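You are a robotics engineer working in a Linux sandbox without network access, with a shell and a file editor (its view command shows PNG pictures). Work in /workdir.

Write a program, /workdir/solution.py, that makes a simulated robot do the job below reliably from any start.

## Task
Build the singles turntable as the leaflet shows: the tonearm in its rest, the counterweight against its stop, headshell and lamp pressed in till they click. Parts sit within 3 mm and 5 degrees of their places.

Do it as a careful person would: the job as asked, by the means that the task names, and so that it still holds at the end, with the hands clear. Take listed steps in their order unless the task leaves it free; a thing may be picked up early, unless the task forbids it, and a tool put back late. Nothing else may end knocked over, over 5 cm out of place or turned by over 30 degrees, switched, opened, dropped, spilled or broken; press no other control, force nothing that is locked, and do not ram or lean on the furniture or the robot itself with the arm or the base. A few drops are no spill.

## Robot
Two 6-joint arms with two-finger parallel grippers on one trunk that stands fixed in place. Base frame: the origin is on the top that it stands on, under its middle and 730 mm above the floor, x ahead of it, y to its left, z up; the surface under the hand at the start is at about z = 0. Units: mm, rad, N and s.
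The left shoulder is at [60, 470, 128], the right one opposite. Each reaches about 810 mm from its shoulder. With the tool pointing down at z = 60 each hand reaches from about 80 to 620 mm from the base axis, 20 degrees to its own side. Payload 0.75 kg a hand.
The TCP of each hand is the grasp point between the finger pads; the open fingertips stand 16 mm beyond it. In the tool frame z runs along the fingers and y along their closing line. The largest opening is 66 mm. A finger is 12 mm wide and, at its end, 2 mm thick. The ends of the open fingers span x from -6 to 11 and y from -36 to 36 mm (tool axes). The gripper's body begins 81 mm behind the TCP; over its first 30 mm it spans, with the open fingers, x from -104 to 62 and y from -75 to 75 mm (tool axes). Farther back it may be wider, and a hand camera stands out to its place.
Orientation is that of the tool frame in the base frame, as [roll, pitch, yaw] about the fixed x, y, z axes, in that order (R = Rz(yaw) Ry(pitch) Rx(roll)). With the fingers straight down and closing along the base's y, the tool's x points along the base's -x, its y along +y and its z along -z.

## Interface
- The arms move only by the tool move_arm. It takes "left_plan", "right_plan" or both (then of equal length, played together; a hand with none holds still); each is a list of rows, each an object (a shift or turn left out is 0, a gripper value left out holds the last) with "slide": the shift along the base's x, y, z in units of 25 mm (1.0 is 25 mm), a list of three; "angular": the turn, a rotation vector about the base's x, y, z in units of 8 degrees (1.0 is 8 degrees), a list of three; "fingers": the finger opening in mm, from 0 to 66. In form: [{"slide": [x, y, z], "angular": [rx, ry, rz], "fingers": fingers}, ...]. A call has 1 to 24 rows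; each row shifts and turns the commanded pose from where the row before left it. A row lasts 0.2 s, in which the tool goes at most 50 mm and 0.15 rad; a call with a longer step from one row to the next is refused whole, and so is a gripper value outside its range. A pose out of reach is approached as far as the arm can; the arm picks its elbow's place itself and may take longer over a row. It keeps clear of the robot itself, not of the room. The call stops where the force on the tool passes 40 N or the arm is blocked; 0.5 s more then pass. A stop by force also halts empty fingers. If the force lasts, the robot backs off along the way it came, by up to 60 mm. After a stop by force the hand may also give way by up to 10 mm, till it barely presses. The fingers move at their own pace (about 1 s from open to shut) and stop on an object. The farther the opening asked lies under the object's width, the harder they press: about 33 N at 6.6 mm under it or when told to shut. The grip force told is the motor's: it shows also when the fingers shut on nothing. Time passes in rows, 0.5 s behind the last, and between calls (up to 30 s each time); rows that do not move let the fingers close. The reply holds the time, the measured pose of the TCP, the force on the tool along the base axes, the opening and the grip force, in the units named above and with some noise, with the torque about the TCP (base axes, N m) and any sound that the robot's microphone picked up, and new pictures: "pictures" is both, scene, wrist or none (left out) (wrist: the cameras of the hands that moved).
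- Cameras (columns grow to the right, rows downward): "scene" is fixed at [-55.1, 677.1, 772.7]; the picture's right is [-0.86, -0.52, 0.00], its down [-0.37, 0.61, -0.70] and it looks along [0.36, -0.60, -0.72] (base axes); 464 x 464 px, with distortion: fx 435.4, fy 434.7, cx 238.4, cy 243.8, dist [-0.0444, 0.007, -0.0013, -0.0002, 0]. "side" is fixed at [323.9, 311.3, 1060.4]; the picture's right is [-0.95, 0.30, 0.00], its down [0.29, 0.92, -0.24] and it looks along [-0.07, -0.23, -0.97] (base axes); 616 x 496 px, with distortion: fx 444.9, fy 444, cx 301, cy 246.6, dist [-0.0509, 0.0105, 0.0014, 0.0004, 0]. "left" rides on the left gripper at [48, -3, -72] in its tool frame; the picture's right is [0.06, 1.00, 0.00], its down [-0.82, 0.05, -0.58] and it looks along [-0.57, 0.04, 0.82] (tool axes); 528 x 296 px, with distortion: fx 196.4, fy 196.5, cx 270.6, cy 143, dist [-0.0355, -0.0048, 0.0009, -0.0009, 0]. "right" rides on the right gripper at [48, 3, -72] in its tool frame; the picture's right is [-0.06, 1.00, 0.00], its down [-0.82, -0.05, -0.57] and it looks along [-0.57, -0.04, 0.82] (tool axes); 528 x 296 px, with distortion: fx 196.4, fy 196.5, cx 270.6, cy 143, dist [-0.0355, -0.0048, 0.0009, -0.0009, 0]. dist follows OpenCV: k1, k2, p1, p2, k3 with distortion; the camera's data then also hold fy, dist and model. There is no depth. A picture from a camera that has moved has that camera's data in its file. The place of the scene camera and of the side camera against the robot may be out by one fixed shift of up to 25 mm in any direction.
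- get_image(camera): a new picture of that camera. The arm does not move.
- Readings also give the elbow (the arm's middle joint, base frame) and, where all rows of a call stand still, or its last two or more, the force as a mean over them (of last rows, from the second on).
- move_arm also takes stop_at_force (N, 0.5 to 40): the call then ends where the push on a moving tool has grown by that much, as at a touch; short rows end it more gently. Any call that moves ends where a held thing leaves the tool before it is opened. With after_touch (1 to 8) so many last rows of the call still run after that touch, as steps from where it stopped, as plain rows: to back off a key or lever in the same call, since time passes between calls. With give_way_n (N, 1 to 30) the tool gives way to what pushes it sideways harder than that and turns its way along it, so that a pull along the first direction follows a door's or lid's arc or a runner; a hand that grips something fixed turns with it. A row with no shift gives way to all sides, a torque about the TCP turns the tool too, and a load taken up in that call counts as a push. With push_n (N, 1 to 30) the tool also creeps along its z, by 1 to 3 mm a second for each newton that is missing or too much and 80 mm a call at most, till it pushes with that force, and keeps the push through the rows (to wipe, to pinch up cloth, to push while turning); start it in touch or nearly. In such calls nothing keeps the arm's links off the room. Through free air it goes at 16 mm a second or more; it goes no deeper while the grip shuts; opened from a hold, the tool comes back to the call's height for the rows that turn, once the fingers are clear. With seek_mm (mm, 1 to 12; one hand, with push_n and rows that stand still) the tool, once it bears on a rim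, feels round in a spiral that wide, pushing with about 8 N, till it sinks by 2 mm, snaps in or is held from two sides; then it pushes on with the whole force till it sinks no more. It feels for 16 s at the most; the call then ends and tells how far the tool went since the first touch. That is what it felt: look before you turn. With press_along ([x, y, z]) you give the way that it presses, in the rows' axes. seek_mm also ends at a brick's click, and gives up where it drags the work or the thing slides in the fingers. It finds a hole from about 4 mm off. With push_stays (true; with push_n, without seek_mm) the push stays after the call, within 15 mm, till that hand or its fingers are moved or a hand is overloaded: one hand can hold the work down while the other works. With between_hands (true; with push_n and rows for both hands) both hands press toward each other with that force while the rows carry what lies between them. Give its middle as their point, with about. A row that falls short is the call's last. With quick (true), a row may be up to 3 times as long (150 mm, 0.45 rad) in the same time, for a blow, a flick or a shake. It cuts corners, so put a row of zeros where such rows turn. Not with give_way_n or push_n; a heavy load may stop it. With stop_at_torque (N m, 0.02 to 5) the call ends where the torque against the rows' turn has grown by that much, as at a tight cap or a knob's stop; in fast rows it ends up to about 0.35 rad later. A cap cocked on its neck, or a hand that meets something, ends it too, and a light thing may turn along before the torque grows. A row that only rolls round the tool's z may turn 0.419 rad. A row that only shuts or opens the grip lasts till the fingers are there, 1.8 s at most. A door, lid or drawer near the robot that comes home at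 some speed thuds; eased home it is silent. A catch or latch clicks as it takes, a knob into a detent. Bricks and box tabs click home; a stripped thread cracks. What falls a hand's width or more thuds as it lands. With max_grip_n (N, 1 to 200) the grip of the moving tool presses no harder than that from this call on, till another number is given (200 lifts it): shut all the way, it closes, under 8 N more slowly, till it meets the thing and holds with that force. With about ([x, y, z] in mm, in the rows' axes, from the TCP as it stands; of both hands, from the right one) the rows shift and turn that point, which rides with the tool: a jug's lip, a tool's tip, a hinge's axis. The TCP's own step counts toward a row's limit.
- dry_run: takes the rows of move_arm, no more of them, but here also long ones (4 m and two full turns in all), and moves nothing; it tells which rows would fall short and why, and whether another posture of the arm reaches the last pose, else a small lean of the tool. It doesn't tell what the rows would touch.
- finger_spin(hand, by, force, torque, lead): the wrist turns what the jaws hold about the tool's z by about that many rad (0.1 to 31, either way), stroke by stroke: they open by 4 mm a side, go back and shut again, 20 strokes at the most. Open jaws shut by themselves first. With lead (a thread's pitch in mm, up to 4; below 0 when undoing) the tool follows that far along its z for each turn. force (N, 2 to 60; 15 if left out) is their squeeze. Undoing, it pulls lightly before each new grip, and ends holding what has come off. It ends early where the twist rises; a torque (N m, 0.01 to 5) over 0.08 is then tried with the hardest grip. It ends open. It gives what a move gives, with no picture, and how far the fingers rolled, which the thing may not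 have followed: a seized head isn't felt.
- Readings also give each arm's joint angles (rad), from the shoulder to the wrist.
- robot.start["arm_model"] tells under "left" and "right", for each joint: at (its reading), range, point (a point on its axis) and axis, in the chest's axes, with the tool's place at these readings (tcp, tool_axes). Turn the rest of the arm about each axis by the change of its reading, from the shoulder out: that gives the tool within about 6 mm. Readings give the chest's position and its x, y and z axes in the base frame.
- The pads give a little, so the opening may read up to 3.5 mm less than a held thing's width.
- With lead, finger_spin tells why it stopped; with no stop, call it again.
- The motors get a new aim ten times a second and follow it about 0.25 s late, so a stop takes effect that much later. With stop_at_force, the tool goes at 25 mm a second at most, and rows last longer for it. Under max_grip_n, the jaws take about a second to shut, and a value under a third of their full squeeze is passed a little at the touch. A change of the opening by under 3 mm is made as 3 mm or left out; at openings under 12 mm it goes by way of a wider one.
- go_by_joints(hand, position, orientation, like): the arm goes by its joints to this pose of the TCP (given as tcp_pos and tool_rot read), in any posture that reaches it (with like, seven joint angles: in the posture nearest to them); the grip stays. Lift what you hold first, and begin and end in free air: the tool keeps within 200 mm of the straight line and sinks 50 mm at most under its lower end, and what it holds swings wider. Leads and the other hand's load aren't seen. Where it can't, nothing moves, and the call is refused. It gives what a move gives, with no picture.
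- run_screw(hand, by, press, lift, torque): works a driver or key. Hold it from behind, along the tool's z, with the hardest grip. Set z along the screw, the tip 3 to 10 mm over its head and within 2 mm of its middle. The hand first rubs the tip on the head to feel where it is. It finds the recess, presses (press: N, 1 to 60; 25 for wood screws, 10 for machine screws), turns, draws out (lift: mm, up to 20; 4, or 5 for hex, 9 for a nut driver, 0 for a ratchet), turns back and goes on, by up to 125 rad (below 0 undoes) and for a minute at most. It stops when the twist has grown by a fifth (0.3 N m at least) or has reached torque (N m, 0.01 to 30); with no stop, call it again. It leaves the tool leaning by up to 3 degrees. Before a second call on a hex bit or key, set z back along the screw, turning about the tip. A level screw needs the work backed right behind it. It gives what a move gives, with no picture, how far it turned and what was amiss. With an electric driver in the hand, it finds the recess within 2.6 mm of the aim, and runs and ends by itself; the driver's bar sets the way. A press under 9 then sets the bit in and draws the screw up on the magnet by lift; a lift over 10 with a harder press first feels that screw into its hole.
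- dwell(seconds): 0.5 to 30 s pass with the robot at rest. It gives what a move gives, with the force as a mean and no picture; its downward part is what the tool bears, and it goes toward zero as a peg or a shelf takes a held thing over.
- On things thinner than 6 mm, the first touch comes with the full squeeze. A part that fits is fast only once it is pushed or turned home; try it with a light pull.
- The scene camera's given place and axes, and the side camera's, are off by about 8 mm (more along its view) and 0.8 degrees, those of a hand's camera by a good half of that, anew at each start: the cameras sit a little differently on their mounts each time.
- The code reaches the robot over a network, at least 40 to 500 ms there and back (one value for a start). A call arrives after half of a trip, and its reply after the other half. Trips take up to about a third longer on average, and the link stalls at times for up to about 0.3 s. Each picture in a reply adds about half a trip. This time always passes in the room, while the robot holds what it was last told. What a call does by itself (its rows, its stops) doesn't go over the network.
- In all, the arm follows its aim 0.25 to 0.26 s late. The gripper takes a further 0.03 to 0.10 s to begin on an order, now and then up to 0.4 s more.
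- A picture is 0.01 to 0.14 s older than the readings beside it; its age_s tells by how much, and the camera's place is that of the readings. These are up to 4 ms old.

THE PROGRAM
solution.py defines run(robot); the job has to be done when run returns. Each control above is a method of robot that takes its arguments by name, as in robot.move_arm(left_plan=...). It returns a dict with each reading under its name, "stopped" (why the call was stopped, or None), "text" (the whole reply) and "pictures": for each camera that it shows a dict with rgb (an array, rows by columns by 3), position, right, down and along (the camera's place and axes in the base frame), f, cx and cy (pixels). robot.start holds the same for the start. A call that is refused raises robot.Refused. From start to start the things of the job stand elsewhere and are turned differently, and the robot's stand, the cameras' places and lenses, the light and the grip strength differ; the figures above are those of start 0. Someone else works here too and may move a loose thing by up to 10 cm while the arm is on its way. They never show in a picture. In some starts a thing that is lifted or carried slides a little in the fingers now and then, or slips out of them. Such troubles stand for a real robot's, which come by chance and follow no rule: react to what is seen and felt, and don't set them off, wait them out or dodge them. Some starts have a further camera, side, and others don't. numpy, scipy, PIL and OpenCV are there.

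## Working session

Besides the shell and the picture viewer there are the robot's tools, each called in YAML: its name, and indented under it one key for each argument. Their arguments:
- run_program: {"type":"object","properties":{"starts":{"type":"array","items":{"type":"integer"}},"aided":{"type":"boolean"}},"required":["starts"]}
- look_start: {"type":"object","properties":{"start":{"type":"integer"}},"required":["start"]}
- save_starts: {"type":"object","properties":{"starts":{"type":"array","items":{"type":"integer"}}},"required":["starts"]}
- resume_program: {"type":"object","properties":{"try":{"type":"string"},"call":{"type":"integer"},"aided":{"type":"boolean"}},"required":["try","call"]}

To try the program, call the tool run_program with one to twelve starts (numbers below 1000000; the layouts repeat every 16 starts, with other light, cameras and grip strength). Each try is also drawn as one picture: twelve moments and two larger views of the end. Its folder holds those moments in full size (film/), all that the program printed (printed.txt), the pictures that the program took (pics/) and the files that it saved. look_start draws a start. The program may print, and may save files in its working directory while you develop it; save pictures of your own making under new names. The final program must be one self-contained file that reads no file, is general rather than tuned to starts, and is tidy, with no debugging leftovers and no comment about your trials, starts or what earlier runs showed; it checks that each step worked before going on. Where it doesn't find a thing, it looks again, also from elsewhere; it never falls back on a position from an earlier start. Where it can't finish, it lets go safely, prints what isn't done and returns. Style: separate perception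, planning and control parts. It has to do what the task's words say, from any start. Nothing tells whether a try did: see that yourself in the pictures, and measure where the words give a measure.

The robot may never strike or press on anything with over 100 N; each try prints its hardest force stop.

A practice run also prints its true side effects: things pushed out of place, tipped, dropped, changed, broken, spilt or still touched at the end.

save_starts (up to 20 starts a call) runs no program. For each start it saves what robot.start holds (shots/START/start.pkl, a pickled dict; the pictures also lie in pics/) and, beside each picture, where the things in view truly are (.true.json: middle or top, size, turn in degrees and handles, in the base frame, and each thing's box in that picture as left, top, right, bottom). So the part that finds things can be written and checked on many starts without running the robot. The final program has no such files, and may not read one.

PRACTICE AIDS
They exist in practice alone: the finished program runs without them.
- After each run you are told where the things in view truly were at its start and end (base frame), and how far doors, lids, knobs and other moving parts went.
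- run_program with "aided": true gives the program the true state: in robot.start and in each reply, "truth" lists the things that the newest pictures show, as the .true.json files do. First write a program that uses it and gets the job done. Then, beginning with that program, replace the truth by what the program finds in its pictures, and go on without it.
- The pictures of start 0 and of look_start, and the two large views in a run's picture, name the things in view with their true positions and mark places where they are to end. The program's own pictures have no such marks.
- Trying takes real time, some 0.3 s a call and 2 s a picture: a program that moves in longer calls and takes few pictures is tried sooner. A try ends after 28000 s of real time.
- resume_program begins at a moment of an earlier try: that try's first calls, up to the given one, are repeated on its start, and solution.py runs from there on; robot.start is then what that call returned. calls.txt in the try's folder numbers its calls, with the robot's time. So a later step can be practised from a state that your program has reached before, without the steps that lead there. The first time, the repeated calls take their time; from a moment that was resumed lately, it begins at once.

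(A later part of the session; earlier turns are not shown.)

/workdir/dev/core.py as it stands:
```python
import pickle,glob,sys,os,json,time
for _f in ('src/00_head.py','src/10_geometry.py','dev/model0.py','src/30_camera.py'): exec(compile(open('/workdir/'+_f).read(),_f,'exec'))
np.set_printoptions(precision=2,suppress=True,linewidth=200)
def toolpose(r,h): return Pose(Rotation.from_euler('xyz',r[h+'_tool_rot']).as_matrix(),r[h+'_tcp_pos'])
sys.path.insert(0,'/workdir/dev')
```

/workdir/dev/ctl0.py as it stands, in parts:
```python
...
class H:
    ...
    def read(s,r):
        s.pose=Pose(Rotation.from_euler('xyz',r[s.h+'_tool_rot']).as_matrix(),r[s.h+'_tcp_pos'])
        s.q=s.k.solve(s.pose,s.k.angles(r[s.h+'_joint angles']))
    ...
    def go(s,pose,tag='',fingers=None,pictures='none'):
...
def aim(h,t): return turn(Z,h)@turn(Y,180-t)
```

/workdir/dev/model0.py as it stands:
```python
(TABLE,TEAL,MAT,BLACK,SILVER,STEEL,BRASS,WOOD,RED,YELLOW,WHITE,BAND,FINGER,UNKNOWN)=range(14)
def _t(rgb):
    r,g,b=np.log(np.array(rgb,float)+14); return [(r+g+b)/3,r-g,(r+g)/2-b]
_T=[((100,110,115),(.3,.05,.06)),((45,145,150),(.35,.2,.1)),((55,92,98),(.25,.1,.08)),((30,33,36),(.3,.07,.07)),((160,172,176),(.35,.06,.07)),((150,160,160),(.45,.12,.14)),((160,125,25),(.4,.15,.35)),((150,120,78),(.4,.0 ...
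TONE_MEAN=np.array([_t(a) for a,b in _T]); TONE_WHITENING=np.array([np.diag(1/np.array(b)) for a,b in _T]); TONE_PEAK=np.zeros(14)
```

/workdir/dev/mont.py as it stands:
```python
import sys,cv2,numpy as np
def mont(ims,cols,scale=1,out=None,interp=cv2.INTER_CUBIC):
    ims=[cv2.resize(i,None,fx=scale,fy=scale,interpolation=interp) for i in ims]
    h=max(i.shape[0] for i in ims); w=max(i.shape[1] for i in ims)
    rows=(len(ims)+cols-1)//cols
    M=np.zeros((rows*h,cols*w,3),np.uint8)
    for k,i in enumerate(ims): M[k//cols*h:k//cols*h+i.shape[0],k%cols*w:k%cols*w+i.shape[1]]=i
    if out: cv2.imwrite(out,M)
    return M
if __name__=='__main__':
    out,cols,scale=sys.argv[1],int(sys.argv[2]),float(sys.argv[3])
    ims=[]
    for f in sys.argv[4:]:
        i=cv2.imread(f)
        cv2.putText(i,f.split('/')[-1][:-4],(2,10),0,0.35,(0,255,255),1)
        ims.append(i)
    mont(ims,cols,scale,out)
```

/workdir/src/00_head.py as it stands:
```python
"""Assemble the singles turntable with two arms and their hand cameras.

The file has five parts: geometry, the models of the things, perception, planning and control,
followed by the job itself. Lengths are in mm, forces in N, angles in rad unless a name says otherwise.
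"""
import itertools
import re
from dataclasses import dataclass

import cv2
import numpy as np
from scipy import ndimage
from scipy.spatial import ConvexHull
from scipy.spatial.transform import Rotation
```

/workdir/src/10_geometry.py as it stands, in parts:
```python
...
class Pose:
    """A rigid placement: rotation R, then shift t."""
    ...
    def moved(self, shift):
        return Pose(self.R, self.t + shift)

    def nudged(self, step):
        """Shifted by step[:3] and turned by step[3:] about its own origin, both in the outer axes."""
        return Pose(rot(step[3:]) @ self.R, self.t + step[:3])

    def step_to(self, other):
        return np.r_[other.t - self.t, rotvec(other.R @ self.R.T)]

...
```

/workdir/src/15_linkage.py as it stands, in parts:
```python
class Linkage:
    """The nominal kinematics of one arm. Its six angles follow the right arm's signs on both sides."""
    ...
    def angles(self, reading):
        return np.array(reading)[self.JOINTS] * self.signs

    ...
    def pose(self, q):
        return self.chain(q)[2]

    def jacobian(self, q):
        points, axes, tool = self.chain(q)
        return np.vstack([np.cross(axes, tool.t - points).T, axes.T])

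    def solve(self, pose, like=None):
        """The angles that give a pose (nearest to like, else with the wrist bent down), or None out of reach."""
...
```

View /workdir/pics/m.png

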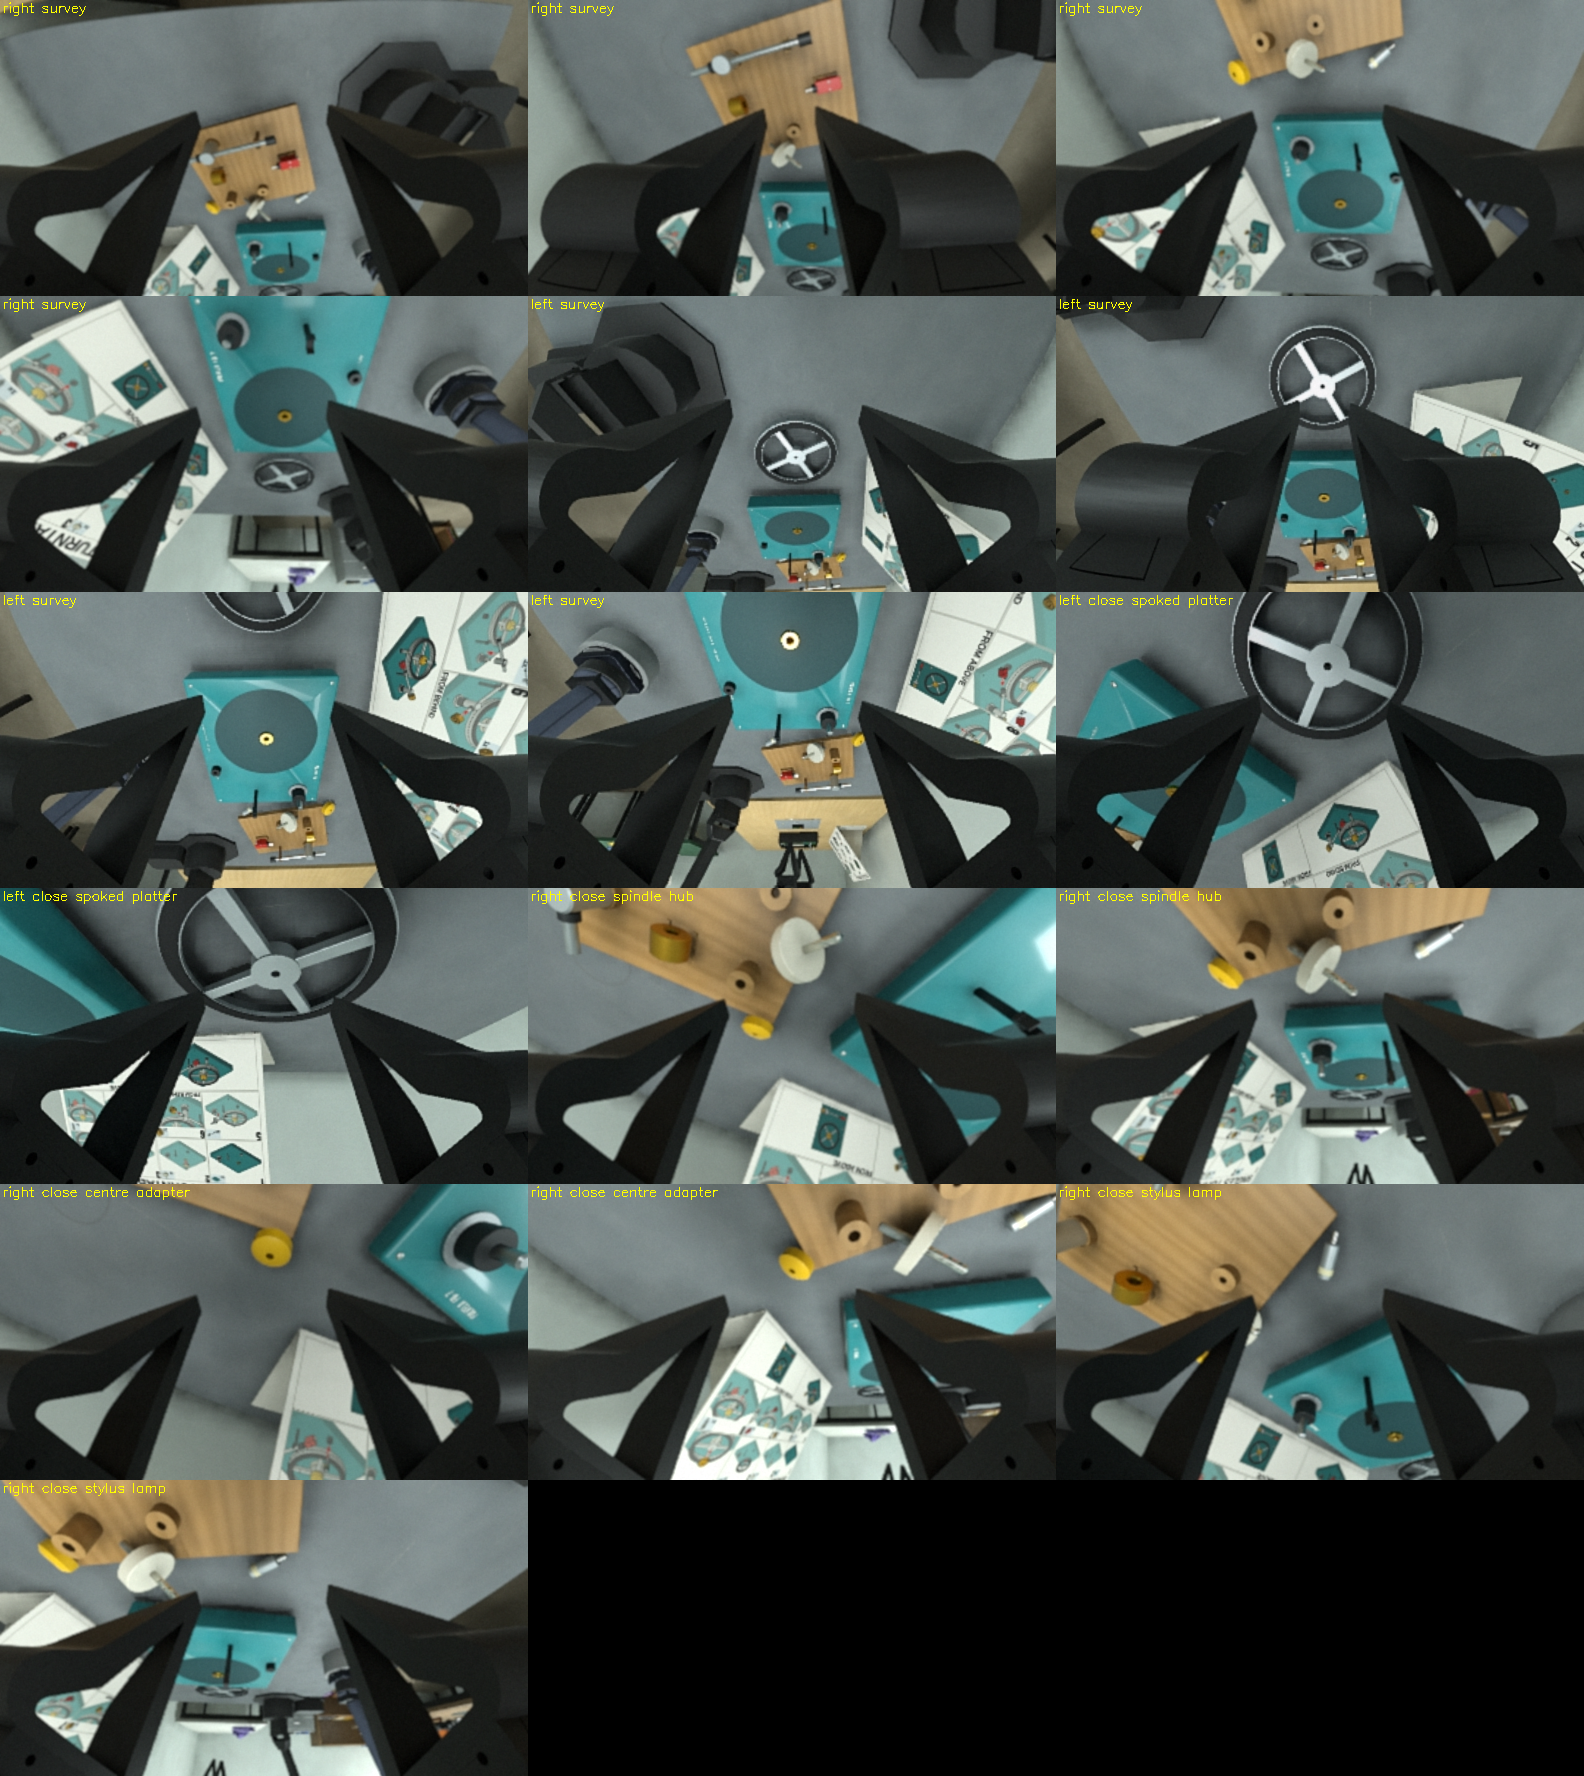

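```bash
cd /workdir && cat > dev/v2.py <<'E'
exec(open('dev/core.py').read())
from mont import mont
ims=[]
for run in ('008_start15','008_start2','008_start9'):
  L=pickle.load(open(f'runs/{run}/log.pkl','rb'))
  for tag,r in L:
    for h,p in r['pictures'].items():
        if tag.startswith('close spoked'):
            ims.append(p['rgb'][:170,130:410,::-1].copy())
mont(ims,2,2.7,'pics/m.png')
E
python dev/v2.py; python - <<'E'
import json
for t in json.load(open('/workdir/shots/0/pics/000_scene.true.json'))['things']: print(t)
E
```

```text
{'name': 'spoked platter', 'centre': [340.0, 432.0, 12.0], 'size': [175.0, 175.0, 24.0], 'yaw': 85.0, 'tilt': 0, 'foot_top_z': [0.0, 24.0], 'box': [75, 323, 171, 413]}
{'name': 'spindle hub', 'centre': [498.0, -244.0, 39.0], 'size': [50.0, 50.0, 78.0], 'yaw': -92.0, 'tilt': 0, 'foot_top_z': [0.0, 78.0], 'box': [243, 151, 247, 161]}
{'name': 'tonearm', 'centre': [376.0, -308.0, 45.0], 'size': [26.0, 39.0, 175.0], 'yaw': -78.0, 'tilt': 90, 'foot_top_z': [26.0, 65.0], 'box': [258, 145, 318, 160]}
{'name': 'centre adapter', 'centre': [159.0, -10.0, 8.0], 'size': [37.0, 37.0, 15.0], 'yaw': 97.0, 'tilt': 0, 'foot_top_z': [0.0, 15.0], 'box': [302, 251, 319, 266]}
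{'name': 'counterweight', 'centre': [413.0, -229.0, 32.0], 'size': [32.0, 32.0, 22.0], 'yaw': -78.0, 'tilt': 90, 'foot_top_z': [15.0, 49.0], 'box': [257, 162, 267, 175]}
{'name': 'headshell', 'centre': [274.0, -259.0, 35.0], 'size': [19.0, 22.0, 55.0], 'yaw': -78.0, 'tilt': 90, 'foot_top_z': [24.0, 46.0], 'box': [301, 172, 322, 185]}
{'name': 'stylus lamp', 'centre': [320.0, -232.0, 24.0], 'size': [15.0, 15.0, 47.0], 'yaw': 74.0, 'tilt': 90, 'foot_top_z': [16.0, 31.0], 'box': [288, 174, 296, 186]}
{'name': 'turntable plinth', 'centre': [325.0, 100.0, 54.0], 'size': [300.0, 236.0, 107.0], 'yaw': -90.0, 'tilt': 0, 'foot_top_z': [0.0, 107.0], 'box': [142, 218, 299, 320]}
{'name': 'parts board', 'centre': [343.0, -238.0, 31.0], 'size': [220.0, 240.0, 61.0], 'yaw': -78.0, 'tilt': 0, 'foot_top_z': [0.0, 61.0], 'box': [244, 151, 334, 216]}
{'name': 'turntable leaflet', 'centre': [599.0, 159.0, 133.0], 'size': [420.0, 193.0, 265.0], 'yaw': -96.0, 'tilt': 0, 'foot_top_z': [0.0, 265.0], 'box': [-9, 96, 199, 306]}
```

View /workdir/pics/m.png

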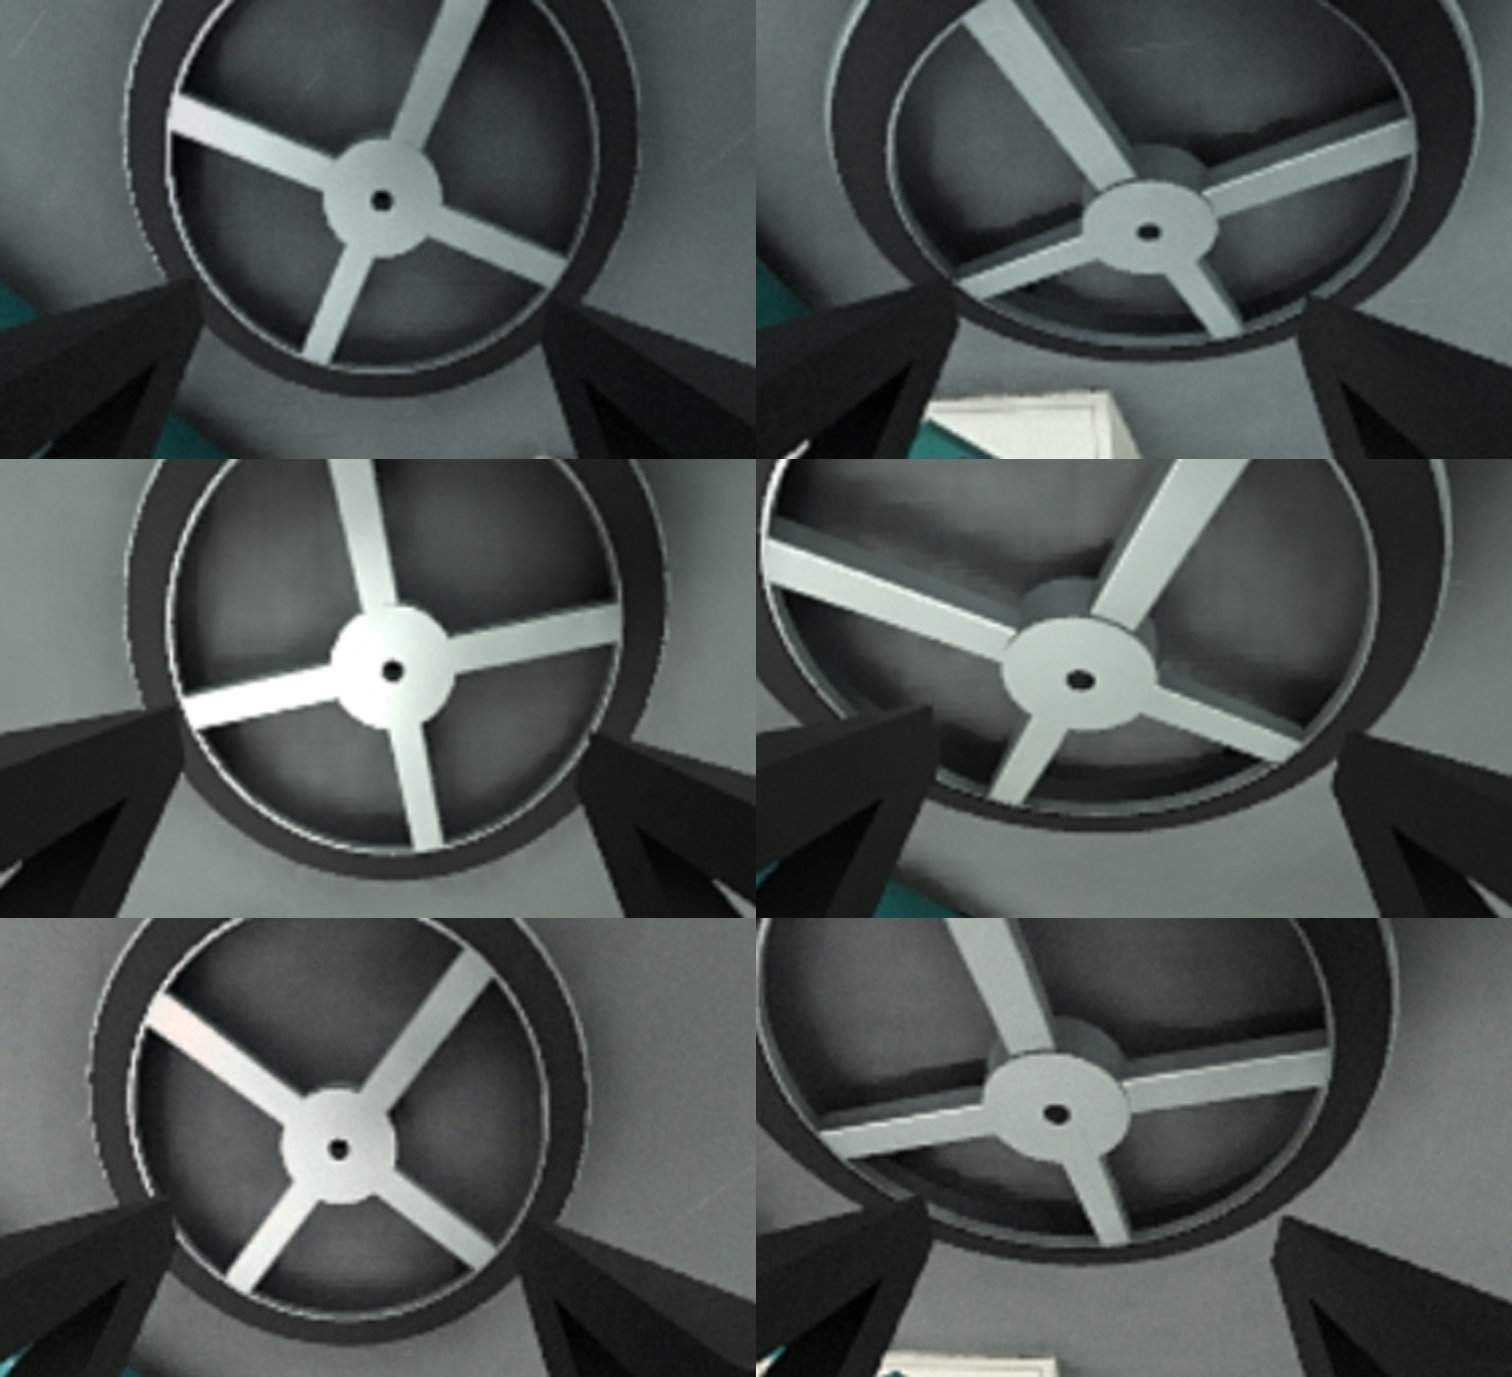

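```bash
cd /workdir && cat > dev/s1.py <<'E'
exec(open('dev/core.py').read()); exec(open('src/15_linkage.py').read())
np.set_printoptions(precision=1)
rows=[]
for run in sorted(glob.glob('runs/008_*')):
    L=pickle.load(open(run+'/log.pkl','rb'))
    for i,(tag,r) in enumerate(L):
        if tag.startswith('close'):
            rows.append([np.linalg.norm(L[i+k][1]['ctl'][6][:3]) for k in range(4)]+[np.degrees(np.linalg.norm(L[i+k][1]['ctl'][6][3:])) for k in range(4)])
            if run.endswith('t3') and len(rows)%2==0:
                for k in range(4):
                    h,q0,s0,q1,sl,q,e=L[i+k][1]['ctl']; print(h[0],'want',(q1-q0)*1e3,'sl',sl*1e3,'miss',(q1-q)*1e3,e[:3])
rows=np.array(rows); np.set_printoptions(precision=2); print(np.median(rows,0),np.percentile(rows,90,0),rows.max(0))
E
python dev/s1.py
```

```text
l want [   1.3   77.2  116.2   32.2 -167.5 -103.3] sl [ 2.5  9.3  4.   4.  -2.5 -3. ] miss [  7.5   2.4   1.2  -4.7 -11.6  10.7] [ 0.1 -0.8 -1.3]
l want [  7.5   2.4   1.2  -4.7 -11.6  10.7] sl [ 2.5  9.3  4.  -4.  -2.5  3. ] miss [ 9.8 -1.4 -6.  -7.8  3.6 16.3] [0.3 0.3 1.2]
l want [ 9.8 -1.4 -6.  -7.8  3.6 16.3] sl [ 2.5 -9.3 -4.  -4.   2.5  3. ] miss [ -7.9  -0.5  -6.4   2.2   4.9 -10. ] [ 0.3 -2.   2.1]
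l want [ -7.9  -0.5  -6.4   2.2   4.9 -10. ] sl [-2.5 -9.3 -4.   4.   2.5 -3. ] miss [-10.3  -2.   -1.2   2.8   4.9 -12.4] [-0.5 -0.9  0.9]
r want [  13.5   -6.   155.6   -5.2 -134.1  -93.3] sl [  2.5 -19.4   4.   -4.   -2.5  -3. ] miss [ 4.3 -4.4  7.5 -9.2 -8.3  9.9] [-0.8  0.5 -0.7]
r want [ 4.3 -4.4  7.5 -9.2 -8.3  9.9] sl [  2.5 -19.4   4.   -4.   -2.5   3. ] miss [-0.2 -3.9 -5.5 -2.2  7.5  5.6] [-0.3 -0.3  3.8]
r want [-0.2 -3.9 -5.5 -2.2  7.5  5.6] sl [  2.3 -19.4  -4.   -4.    2.5   3. ] miss [-0.3 -3.5 -5.4  1.5  1.4 -3.2] [0.6 0.5 4.2]
r want [-0.3 -3.5 -5.4  1.5  1.4 -3.2] sl [  2.1 -19.4  -4.    4.    2.5  -3. ] miss [ 0.3 -4.8  1.4  1.3 -4.4 -0.5] [0.4 0.4 2.7]
r want [  11.2   12.8  128.3   -2.9 -147.3  -54.8] sl [ 2.5 17.3  4.  -4.  -2.5 -3. ] miss [ 5.4 11.9 -8.3 -5.5 -2.1 10.8] [ 1.2  2.4 -3.4]
r want [ 5.4 11.9 -8.3 -5.5 -2.1 10.8] sl [ 2.5 17.3 -4.  -4.  -2.5  3. ] miss [  0.3  -2.  -10.1  -5.3   1.2  10. ] [2.3 0.3 4. ]
r want [  0.3  -2.  -10.1  -5.3   1.2  10. ] sl [  2.5 -17.3  -4.   -4.    2.5   3. ] miss [ -0.2  -1.8 -10.1   3.4   4.2  -2.5] [1.4 1.3 4.4]
r want [ -0.2  -1.8 -10.1   3.4   4.2  -2.5] sl [  2.3 -17.3  -4.    4.    2.5  -3. ] miss [-1.7 -3.1  1.8 -3.1 -0.4 -4.8] [ 0.3 -1.4  0.8]
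r want [  13.4   32.   117.7   -2.6 -152.3  -54.4] sl [ 2.5 14.8  4.  -4.  -2.5 -3. ] miss [ 7.3  8.8 -5.2 -2.4  0.5 16.4] [-1.1  2.4 -1.9]
r want [ 7.3  8.8 -5.2 -2.4  0.5 16.4] sl [ 2.5 14.8 -4.  -4.  -2.   3. ] miss [-1.2  3.1 -9.1  0.2  5.7  2. ] [1.3 1.  1.6]
r want [-1.2  3.1 -9.1  0.2  5.7  2. ] sl [ 1.3 14.8 -4.  -3.8  2.5  3. ] miss [-2.7  0.4 -8.5 -0.6  6.9  0. ] [1.5 0.3 2.4]
r want [-2.7  0.4 -8.5 -0.6  6.9  0. ] sl [-2.5 14.8 -4.  -4.   2.5  3. ] miss [-0.7 -3.9 -1.6 -3.2 -1.7  2.1] [ 1.1 -0.1  1.9]
[3.08 1.74 2.17 1.52 0.57 0.35 0.31 0.34] [4.81 4.   3.43 2.73 0.85 0.58 0.6  0.54] [6.08 9.78 4.76 3.78 0.98 0.99 0.74 0.82]
```

```bash
cd /workdir && cat > dev/s2.py <<'E'
exec(open('dev/core.py').read()); exec(open('src/15_linkage.py').read())
np.set_printoptions(precision=0,formatter={'float':lambda v:'%5.0f'%v})
run='runs/008_start3'; st=pickle.load(open('shots/3/start.pkl','rb'))
K={h:Linkage(st['arm_model'][h],Pose(np.array(st['chest axes']).T,st['chest position'])) for h in('left','right')}
cmd={h:toolpose(st,h) for h in K}
for tag,r in pickle.load(open(run+'/log.pkl','rb'))[18:62]:
    h,q0,s0,q1,sl,q,e=r['ctl']; k=K[h]
    cmd[h]=cmd[h].nudged(k.pose(q0+s0).step_to(k.pose(q1+sl)))
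    qc=k.solve(cmd[h],q)
    tau=k.jacobian(q).T@np.r_[r[h+'_ft_force'],1000*np.array(r[h+'_ft_torque'])]
    print(h[0],tag[:5].ljust(5),'moved',(q-q0)*1e3,'cmd-q',(qc-q)*1e3,'tau',tau/10)
E
python dev/s2.py; head -c 600 runs/008_start3/calls.txt; python - <<'E'
import pickle
L=pickle.load(open('/workdir/runs/008_start3/log.pkl','rb')); print(L[30][1]['text'])
E
```

```text
l servo moved [   -2     4     7     3   -15    -6] cmd-q [  212  1125 -1815  -609   691   814] tau [    9   -45   -89    24    41    -3]
l servo moved [   18    -1     0   -10    -1    26] cmd-q [  198  1122 -1824  -607   691   788] tau [  -29    61    89   -55   -29    -2]
l servo moved [    2     2    -5    -1     0     2] cmd-q [  192  1126 -1836  -600   694   785] tau [    4    74   157   -56   -16    -6]
l       moved [  -14   -70  -109   -36   159    86] cmd-q [  204  1271 -1997  -570   729   692] tau [    1    61   128   -25   -33    -0]
1 3.2 s move_arm
2 6.8 s move_arm
3 8.8 s move_arm
4 10.6 s move_arm
5 11.9 s move_arm
6 15.2 s move_arm
7 17.8 s move_arm
8 19.6 s move_arm
9 21.4 s move_arm
10 22.8 s move_arm
11 25.8 s move_arm
12 26.8 s move_arm
13 27.6 s move_arm
14 28.3 s move_arm
15 29.1 s move_arm
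16 30.1 s move_arm
17 32.6 s move_arm
18 33.6 s move_arm
19 34.4 s move_arm
20 35.1 s move_arm
21 35.9 s move_arm
22 36.8 s move_arm
23 39.6 s move_arm
24 40.5 s move_arm
25 44.1 s move_arm
26 44.8 s move_arm
27 45.6 s move_arm
28 46.4 s move_arm
29 47.2 s move_arm
30 48.2 s move_arm
31 50.6 s move_arm
32 51.5 s move_arm
33 5time_s: 50.6
left_tcp_pos: [281.6, 398.1, 230.5]
left_tool_rot: [-3.122, -0.01, 2.794]
left_ft_force: [-1.0, -0.2, -1.0]
left_ft_torque: [0.07, 0.0, 0.01]
left_finger_gap: 65.5
left_grasp_force: 0.0
left_joint angles: [0.298, -0.408, 0.0, 1.969, 0.019, 1.593, -0.049]
left_elbow: [-2.0, 489.0, 427.1]
right_tcp_pos: [503.8, -51.7, 182.3]
right_tool_rot: [3.107, 0.724, -1.518]
right_ft_force: [-14.8, -8.6, -4.4]
right_ft_torque: [0.04, -0.13, -0.14]
right_finger_gap: 65.5
right_grasp_force: 0.0
right_joint angles: [0.56, 0.707, 0.0, 0.815, 0.663, 1.312, -1.148]
right_elbow: [264.1, -342.0, 317.1]
right joints allow a turn about the tool's z of: [4.189, -1.92]
chest position: [0.1, -0.1, 128.1]
chest axes: [[1.0, 0.0, 0.0], [0.0, 1.0, 0.0], [0.0, 0.0, 1.0]]Traceback (most recent call last):
  File "/workdir/dev/s2.py", line 11, in <module>
    print(h[0],tag[:5].ljust(5),'moved',(q-q0)*1e3,'cmd-q',(qc-q)*1e3,'tau',tau/10)
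                                                            ~~^~
TypeError: unsupported operand type(s) for -: 'NoneType' and 'float'
```

```bash
cd /workdir && sed -i 's/for tag,r in pickle.load(open(run+.\/log.pkl.,.rb.))\[18:62\]:/for i,(tag,r) in enumerate(pickle.load(open(run+"\/log.pkl","rb"))[:56]):/' dev/s2.py && sed -i 's/^    print(h\[0\]/    if i>8: print(h[0]/' dev/s2.py && python dev/s2.py
```

```text
l surve moved [  -85   134  -144  -150  -205   -94] cmd-q [  -10    -7    25    18   -40    -4] tau [   -6    21   125    15   105     4]
l       moved [  549  -666   910   150   -54  -624] cmd-q [  -14     2    24    22   -26   -32] tau [  -19   -18  -205   -21   -87     1]
l close moved [   27    29   116    -5  -138     5] cmd-q [  -18    33    22    19   -39   -29] tau [  -10   -58   -93     0    22     1]
l servo moved [   -4     3     5    -0    -7     0] cmd-q [  -19    32    19    18   -37   -23] tau [   15   -58  -118    11     9     0]
l servo moved [   -1     3     1    -0    -2     0] cmd-q [  -19    28    11    16   -30   -17] tau [   19     6    71    12    20    -8]
l servo moved [    3    -4    -1    -5     3    20] cmd-q [  -21    10     8    20   -30   -32] tau [  -17    49    24   -14   -56    -2]
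l       moved [   -2   -31  -112     5   143   -20] cmd-q [  -21     3     6    22   -22   -24] tau [   -3    79    94    -1   -40     3]
l       moved [ -755  -210   341   557  -149 -1620] cmd-q [   11    27    16     2   -35   -14] tau [  -31   -16  -203    53   -84     3]
l close moved [   -6    75   115    37  -156  -114] cmd-q [   22    60    12    13   -51   -17] tau [   24   -45   -84    40    47     1]
l servo moved [   -2     4     7     3   -15    -6] cmd-q [   31    59     6     2   -47    -0] tau [    9   -45   -89    24    41    -3]
l servo moved [   18    -1     0   -10    -1    26] cmd-q [   23    40    -2     3   -40    -9] tau [  -29    61    89   -55   -29    -2]
l servo moved [    2     2    -5    -1     0     2] cmd-q [   13    37    -3    11   -35   -21] tau [    4    74   157   -56   -16    -6]
l       moved [  -14   -70  -109   -36   159    86] cmd-q [   18    17     2    -6   -29     0] tau [    1    61   128   -25   -33    -0]
l       moved [  836   313  -626  -567   340  1676] cmd-q [  -12    11    14    15   -25   -14] tau [  -15    37   232    -4    92     0]
r       moved [  -38    -3    24    10    -9   -24] cmd-q [    5    15    19    -7   -18     3] tau [   25   -87  -140    16     7     2]
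r       moved [  553  1010  -950    20  -552    26] cmd-q [    6    13   -26   -19    -2    15] tau [   15   174   413     7   299    -0]
r close moved [    2     7    76   -11  -123     5] cmd-q [    5    15   -10   -19    -0    15] tau [   -9  -222  -195     3   -69     3]
r servo moved [   -1     0     6     3     2    -2] cmd-q [    5   -23   -11   -14     6    12] tau [  -67   -65  -338   -20  -241    -2]
r servo moved [    0    -0     1    -0     1     0] cmd-q [    4   -27   -13   -14    12    12] tau [    7    82  -122    -1  -138    -2]
r servo moved [    0    -1    -5     0    18     1] cmd-q [    3   -31   -17   -16    -0    12] tau [   33   284   201     3    58    -1]
r       moved [   -1    -5  -124     3   118    -2] cmd-q [    3   -36   -17   -23     4    11] tau [  -47   305   227    -3    68     7]
r       moved [ -303   126  -173   659   262 -1148] cmd-q [    4   -11    14    -8   -25    -7] tau [  224   157   375   -38   331     2]
r close moved [    9    -2   148     4  -126  -103] cmd-q [    9   -41    23   -15   -34     1] tau [ -209   -88  -338    34  -289     0]
r servo moved [    4    -1    13    -7   -16     4] cmd-q [    9   -45    17   -17   -26     7] tau [ -235   -48  -365    36  -333     1]
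r servo moved [    0    -0    -0    -4     6     9] cmd-q [    8   -48     8   -16   -24     4] tau [  -18   258   137   -46   -12    -1]
r servo moved [   -1     1    -7     0     6    -3] cmd-q [    9   -53     9    -8   -29     1] tau [  -17   273   150   -61    -5    -1]
r       moved [    1    -1  -140   -26   110    88] cmd-q [    8   -59    20   -19   -32     1] tau [  -10   330   240   -71    68    -0]
r       moved [ -238 -1131  1075  -660   352  1116] cmd-q [   12   -15    26   -20   -10    21] tau [   23   -31  -251    16  -153    -2]
r       moved [  357  1183 -1272    24   142    45] cmd-q [    8     8   -15   -14    -2     5] tau [   -2   270   464    -4   380     2]
r close moved [    0   -30   141     4  -152     0] cmd-q [    2   -40     8   -13    -8     1] tau [   45  -173  -470    10  -406     3]
r servo moved [   -2    -6     7     1    -2    -0] cmd-q [    1   -40     9   -12    -5    -6] tau [   42  -144  -460     9  -409     1]
r servo moved [   -1    -6    14     0    -4   -10] cmd-q [    1   -34    -3   -11     3    -3] tau [    5  -148  -448     4  -394    -2]
r servo moved [    0    -0     1    -1     1     0] cmd-q [    1     4   -12   -10     8     3] tau [   53   -97  -124    19   -79    -3]
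r       moved [   -1    48  -230     1   182    -1] cmd-q [    2    15   -28   -10    12     4] tau [   -2   261   435    -1   375    -1]
r       moved [ -256  -422   765   416  -537 -1114] cmd-q [    5   -44    28   -10   -35    -4] tau [ -105   -18  -345    20  -259    -3]
r close moved [    6     1   137     3  -145   -66] cmd-q [   10     1    22   -14   -38     6] tau [  -55  -131  -134     8   -35     3]
r servo moved [    5    14     2    -0    -3     1] cmd-q [   11    -1    12   -19   -37    17] tau [   11   -21   115   -11   107    -3]
r servo moved [    0    -0     0    -9    -3    12] cmd-q [   11   -35     1   -17   -29    14] tau [  -71   195    75   -38   -20     0]
r servo moved [    1     1   -12     6     5     2] cmd-q [    9   -38     3   -15   -29     6] tau [   56   195   205   -30    58    -2]
r       moved [   -1   -21  -102   -25   112    47] cmd-q [    5   -43     5   -19   -27    11] tau [   32   279   195   -28    14    -5]
r       moved [ -106  -753   562  -425   384  1089] cmd-q [   11   -15    25   -19   -10    23] tau [    7   -34  -289     9  -173     1]
r       moved [  745   702  -517    29  -142    54] cmd-q [    8    12    -9   -14    -7     6] tau [   -7   101   358    -7   227    -3]
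r close moved [   -1    19    71     4  -118   -20] cmd-q [    2    13     9   -13   -16     4] tau [   18  -155  -129     6   -11     3]
r servo moved [   -6     0    15     2   -15    -6] cmd-q [    2   -21     3   -15    -5     7] tau [  -24   -46  -328    -8  -207     3]
r servo moved [   -2     2    -2    -7    12     4] cmd-q [    4   -26    -3   -16    -5     9] tau [   -2   126    -2     2   -76    -1]
r servo moved [    1    -2    -2     2     4     1] cmd-q [    8   -29    -4   -10   -10     7] tau [   -1   204    90   -11   -37    -5]
r       moved [    2   -23  -101     5   117    -4] cmd-q [    6   -28   -12   -11    -1     4] tau [  -49   234   161   -27   -13    -2]
```

```bash
cd /workdir && cat > dev/e_joint.py <<'E'
def run(robot):
    log=[]; R=H(robot,'right',log); L=H(robot,'left',log); L.go(Pose(aim(0,0),(280,420,230))); out=[]
    for pi,pose in enumerate((Pose(aim(50,0),(330,-200,190)),Pose(aim(60,20),(300,60,190)))):
        R.go(pose.moved([0,0,30])); R.go(pose)
        qc=R.q+R.slack
        for j,(amp,stp) in enumerate(((15,2.5),(48,4),(30,3),(20,2.5),(20,2.5),(15,3))):
            n=int(amp/stp)
            for d in [1]*n+[-1]*(2*n)+[0]*2+[1]*n:
                q2=qc.copy(); q2[j]+=d*stp/1000; s=R.k.pose(qc).step_to(R.k.pose(q2)); qc=q2
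                r=robot.move_arm(right_plan=[{'slide':list(s[:3]/25),'angular':list(np.degrees(s[3:])/8)}])
                R.read(r); out.append((pi,j,d*stp,qc,R.q,R.k.angles(r['right_joint angles']),r['right_ft_force'],r['time_s']))
        R.slack=qc-R.q
    pickle.dump(out,open('log.pkl','wb'))
E
cat src/00_head.py src/10_geometry.py src/15_linkage.py dev/ctl0.py dev/e_joint.py > solution.py
```

```text
(no output)
```

run_program:
  starts: [4]

```text
start 4: the program ran to its end; ended at 367 s after 421 calls; force stops 0; side effects: none; picture: runs/009_start4/film.png
truly, at the start (base frame, mm): spoked platter middle [334.0, 333.0, 12.0], turned -16.0 degrees; spindle hub middle [358.0, -218.0, 55.0], turned 4.0 degrees; tonearm middle [341.0, -366.0, 45.0], turned -98.0 degrees; centre adapter middle [216.0, -185.0, 17.0], turned -43.0 degrees; counterweight middle [402.0, -305.0, 32.0], turned -98.0 degrees; headshell middle [262.0, -285.0, 35.0], turned -98.0 degrees; stylus lamp middle [291.0, -246.0, 24.0], turned -144.0 degrees; turntable plinth middle [275.0, 50.0, 54.0], turned -90.0 degrees; parts board middle [334.0, -290.0, 31.0], turned -98.0 degrees; turntable leaflet middle [615.0, 52.0, 133.0], turned -91.0 degrees
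truly, at the end (base frame, mm): spoked platter middle [334.0, 333.0, 12.0], turned -16.0 degrees; spindle hub middle [358.0, -218.0, 55.0], turned 4.0 degrees; tonearm middle [341.0, -366.0, 45.0], turned -98.0 degrees; centre adapter middle [216.0, -185.0, 17.0], turned -43.0 degrees; counterweight middle [402.0, -305.0, 32.0], turned -98.0 degrees; headshell middle [262.0, -285.0, 35.0], turned -98.0 degrees; stylus lamp middle [291.0, -246.0, 24.0], turned -144.0 degrees; turntable plinth middle [275.0, 50.0, 54.0], turned -90.0 degrees; turntable leaflet middle [615.0, 52.0, 133.0], turned -91.0 degrees; parts board middle [334.0, -290.0, 31.0], turned -98.0 degrees
```

```bash
cd /workdir && cat > dev/s3.py <<'E'
exec(open('dev/core.py').read())
D=pickle.load(open('runs/009_start4/log.pkl','rb'))
Q=np.array([d[4] for d in D])*1e3; QR=np.array([d[5] for d in D])*1e3; C=np.array([d[3] for d in D])*1e3
print('tcp-derived vs reading',(Q-QR).std(0))
dQ=np.diff(Q,axis=0,prepend=Q[:1])
for pi in(0,1):
  for j in range(6):
    k=[i for i,d in enumerate(D) if d[0]==pi and d[1]==j]
    o=np.delete(dQ[k],j,1)
    print(pi,j,'step',D[k[0]][2],'lag %.0f..%.0f'%((C-Q)[k,j].min(),(C-Q)[k,j].max()),'others max',np.abs(o[1:]).max(0).round(0))
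    s=''
    for a,i in enumerate(k):
        if a and D[i][2]!=D[k[a-1]][2]: s+=' |'
        s+=' %.0f'%dQ[i,j]
    print('    ',s.replace('-0','0'))
E
python dev/s3.py
```

```text
tcp-derived vs reading [0.71 0.9  1.46 0.83 1.29 0.94]
0 0 step 2.5 lag -3..6 others max [1. 2. 0. 3. 4.]
      0 2 3 2 0 0 | 0 0 0 -2 -2 -4 -5 -2 -2 -3 -2 -2 | 0 0 | 0 0 3 3 2 3
0 1 step 4 lag -25..18 others max [2. 2. 2. 3. 4.]
      0 0 5 2 4 2 9 0 6 0 6 0 | 0 1 0 0 0 0 0 0 0 0 -1 -8 -3 0 -12 -5 -1 -2 -1 -5 -6 -8 -1 -5 | -1 0 | -1 0 0 0 0 0 0 1 4 0 6 2
0 2 step 3 lag -20..3 others max [1. 2. 2. 4. 4.]
      1 -1 1 3 -1 5 3 2 0 5 | 2 0 0 -1 0 0 -2 -5 -7 -2 -1 -1 -1 -4 -9 -3 -1 -1 -3 -3 | -2 0 | -1 1 0 -1 3 0 2 2 8 5
0 3 step 2.5 lag -9..7 others max [2. 1. 3. 3. 7.]
      0 0 6 0 1 0 7 2 | 0 0 0 0 -7 0 0 -7 0 0 -7 0 0 -7 0 0 | 0 0 | 0 0 0 0 5 0 0 6
0 4 step 2.5 lag -5..13 others max [1. 1. 3. 2. 1.]
      0 9 0 0 3 2 0 2 | 2 1 0 -3 0 -2 -5 -4 0 0 -3 -2 -4 1 -5 0 | -1 1 | -1 0 0 -1 -1 9 0 0
0 5 step 3 lag -5..8 others max [1. 1. 1. 1. 2.]
      0 5 0 10 0 | -2 0 -3 0 -4 0 -7 0 -6 0 | 0 0 | 0 0 0 0 8
1 0 step 2.5 lag -4..4 others max [ 2. 11.  6.  9.  5.]
      373 4 0 2 4 1 | 1 0 -3 -1 -1 -3 -5 0 -3 -3 -2 -4 | 0 0 | 0 1 1 3 4 3
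1 1 step 4 lag -27..28 others max [ 1. 17.  6. 13.  3.]
      1 -1 0 0 1 -1 -1 5 2 6 0 8 | 1 0 -2 -2 2 -1 0 0 1 -1 -1 0 -3 -5 -4 -5 -2 -10 0 0 -3 -6 -1 -10 | -1 0 | -1 1 -1 1 -1 0 -2 0 0 3 3 4
1 2 step 3 lag -14..4 others max [ 1.  2.  3. 10.  2.]
      -3 0 7 17 2 1 -4 3 8 0 | 1 -3 -4 -8 1 -13 3 -7 -1 -2 -8 0 -3 -2 -6 -1 -4 -5 0 -2 | -1 0 | 6 -2 2 3 12 3 0 0 3 -2
1 3 step 2.5 lag -8..8 others max [ 1.  2. 11. 12.  2.]
      0 2 5 0 0 7 0 5 | 2 0 -5 0 -2 0 -6 0 0 -9 0 0 -9 0 0 -8 | 0 0 | 0 0 7 0 0 0 2 4
1 4 step 2.5 lag -10..19 others max [ 1.  1. 10.  7.  2.]
      0 0 15 1 0 -1 12 0 | 0 -1 -2 -10 -1 5 3 0 1 -12 -3 0 -10 -1 -1 0 | 0 0 | 0 0 -2 7 0 0 7 0
1 5 step 3 lag -11..5 others max [ 1.  2. 12.  3. 11.]
      0 0 6 1 1 | 0 0 0 -6 -1 0 0 -7 0 -6 | 0 0 | -2 0 6 0 0
```

```bash
cd /workdir && python - <<'E'
s=open('dev/e_joint.py').read()
s=s.replace("r=robot.move_arm(right_plan=[{'slide':list(s[:3]/25),'angular':list(np.degrees(s[3:])/8)}])","z=R.k.pose(qc).R[:,2]*0.7/8\n                r=robot.move_arm(right_plan=[{'slide':list(s[:3]/25),'angular':list(np.degrees(s[3:])/8)}]+[{'angular':list(z*k)} for k in(1,-1,1,-1)])")
open('dev/e_joint2.py','w').write(s)
E
cat src/00_head.py src/10_geometry.py src/15_linkage.py dev/ctl0.py dev/e_joint2.py > solution.py
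```

```text
(no output)
```

run_program:
  starts: [4]

```text
start 4: the program ran to its end; ended at 698 s after 421 calls; force stops 0; side effects: none; picture: runs/010_start4/film.png
truly, at the start (base frame, mm): spoked platter middle [334.0, 333.0, 12.0], turned -16.0 degrees; spindle hub middle [358.0, -218.0, 55.0], turned 4.0 degrees; tonearm middle [341.0, -366.0, 45.0], turned -98.0 degrees; centre adapter middle [216.0, -185.0, 17.0], turned -43.0 degrees; counterweight middle [402.0, -305.0, 32.0], turned -98.0 degrees; headshell middle [262.0, -285.0, 35.0], turned -98.0 degrees; stylus lamp middle [291.0, -246.0, 24.0], turned -144.0 degrees; turntable plinth middle [275.0, 50.0, 54.0], turned -90.0 degrees; parts board middle [334.0, -290.0, 31.0], turned -98.0 degrees; turntable leaflet middle [615.0, 52.0, 133.0], turned -91.0 degrees
truly, at the end (base frame, mm): spoked platter middle [334.0, 333.0, 12.0], turned -16.0 degrees; spindle hub middle [378.0, -248.0, 38.0], turned -152.0 degrees; tonearm middle [341.0, -367.0, 45.0], turned -98.0 degrees; centre adapter middle [214.0, -185.0, 17.0], turned -41.0 degrees; counterweight middle [402.0, -305.0, 32.0], turned -98.0 degrees; headshell middle [262.0, -285.0, 35.0], turned -98.0 degrees; stylus lamp middle [291.0, -246.0, 24.0], turned -144.0 degrees; turntable plinth middle [275.0, 50.0, 54.0], turned -90.0 degrees; turntable leaflet middle [615.0, 52.0, 133.0], turned -91.0 degrees; parts board middle [333.0, -290.0, 31.0], turned -98.0 degrees
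```

```bash
cd /workdir && sed -i 's/009_start4/010_start4/' dev/s3.py && python dev/s3.py
```

```text
tcp-derived vs reading [0.77 0.91 1.46 0.92 1.23 0.98]
0 0 step 2.5 lag -0..6 others max [2. 3. 0. 5. 7.]
      0 0 2 3 3 2 | 0 -2 -2 0 -3 -2 -4 -3 -2 -4 0 -3 | 0 -2 | 0 2 4 3 1 3
0 1 step 4 lag -21..17 others max [1. 3. 2. 4. 7.]
      1 0 0 9 4 1 8 0 1 10 4 3 | 1 0 0 0 -1 -1 0 0 -3 -4 -2 -6 -1 -5 -8 -5 -1 -4 -5 -2 -6 -2 -5 -2 | -2 0 | -2 0 0 0 0 1 0 9 1 1 6 8
0 2 step 3 lag -19..-1 others max [1. 2. 2. 4. 6.]
      2 2 1 2 3 7 3 1 6 1 | 1 0 -2 -3 0 -4 -5 -5 0 -3 -1 -3 -6 -1 -5 -4 -1 -2 -1 -7 | 0 -1 | -1 0 4 -1 3 1 6 5 1 4
0 3 step 2.5 lag -6..3 others max [3. 2. 3. 3. 8.]
      0 6 5 0 5 0 0 5 | 0 0 -8 0 0 -5 -1 0 -7 1 -4 0 -7 0 -3 0 | 0 -1 | 1 -1 6 0 3 2 0 5
0 4 step 2.5 lag 2..14 others max [1. 1. 2. 2. 5.]
      1 0 4 -1 2 10 1 0 | 0 0 -3 0 -7 0 -4 -2 -4 1 -5 0 -2 -7 0 0 | 0 0 | 0 -1 -2 2 8 1 -1 2
0 5 step 3 lag -6..6 others max [1. 1. 1. 2. 1.]
      2 7 1 0 6 | -9 3 -5 0 -2 -8 -2 0 -7 -4 | 6 0 | -2 5 2 8 5
1 0 step 2.5 lag -5..0 others max [ 3. 15.  6.  9.  4.]
      376 4 1 3 3 3 | 0 -2 -4 -1 -1 -3 -2 -3 -3 -3 -2 -1 | 0 0 | 1 1 1 2 2 5
1 1 step 4 lag -26..26 others max [ 1. 11.  7. 12. 11.]
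      0 1 -1 2 -1 0 1 5 10 0 4 8 | -1 2 0 0 -1 1 -1 0 -3 0 -6 -3 -2 -1 -6 -3 -3 -4 -4 0 -10 -1 -2 -8 | -3 -1 | 0 0 -1 0 0 1 1 -3 4 1 4 8
1 2 step 3 lag -4..14 others max [ 1.  3.  4. 10.  8.]
      8 9 1 1 -3 9 -2 -3 5 1 | 1 -2 -2 -11 2 -10 -1 0 -6 10 -5 -8 -5 -4 -6 0 -6 2 -2 1 | -1 -7 | 6 -4 2 7 16 0 -5 9 -4 -1
1 3 step 2.5 lag -4..10 others max [ 1.  2. 17. 16.  8.]
      0 2 2 2 0 7 0 3 | 1 0 -2 0 -6 0 0 -9 -3 0 -2 -4 0 0 -2 -5 | -2 2 | -1 1 5 0 5 -2 4 0
1 4 step 2.5 lag -12..10 others max [ 1.  2. 12.  5.  5.]
      -2 2 3 4 4 -2 0 3 | 6 5 1 -4 -9 0 -8 2 0 -11 -1 -4 -1 0 -4 -6 | 1 0 | -1 -5 10 2 0 0 18 -3
1 5 step 3 lag -7..3 others max [ 1.  2. 13.  5. 12.]
      3 -2 7 3 1 | -1 -1 -9 1 -7 0 -8 4 -9 -2 | 7 -5 | 3 9 -1 6 0
```

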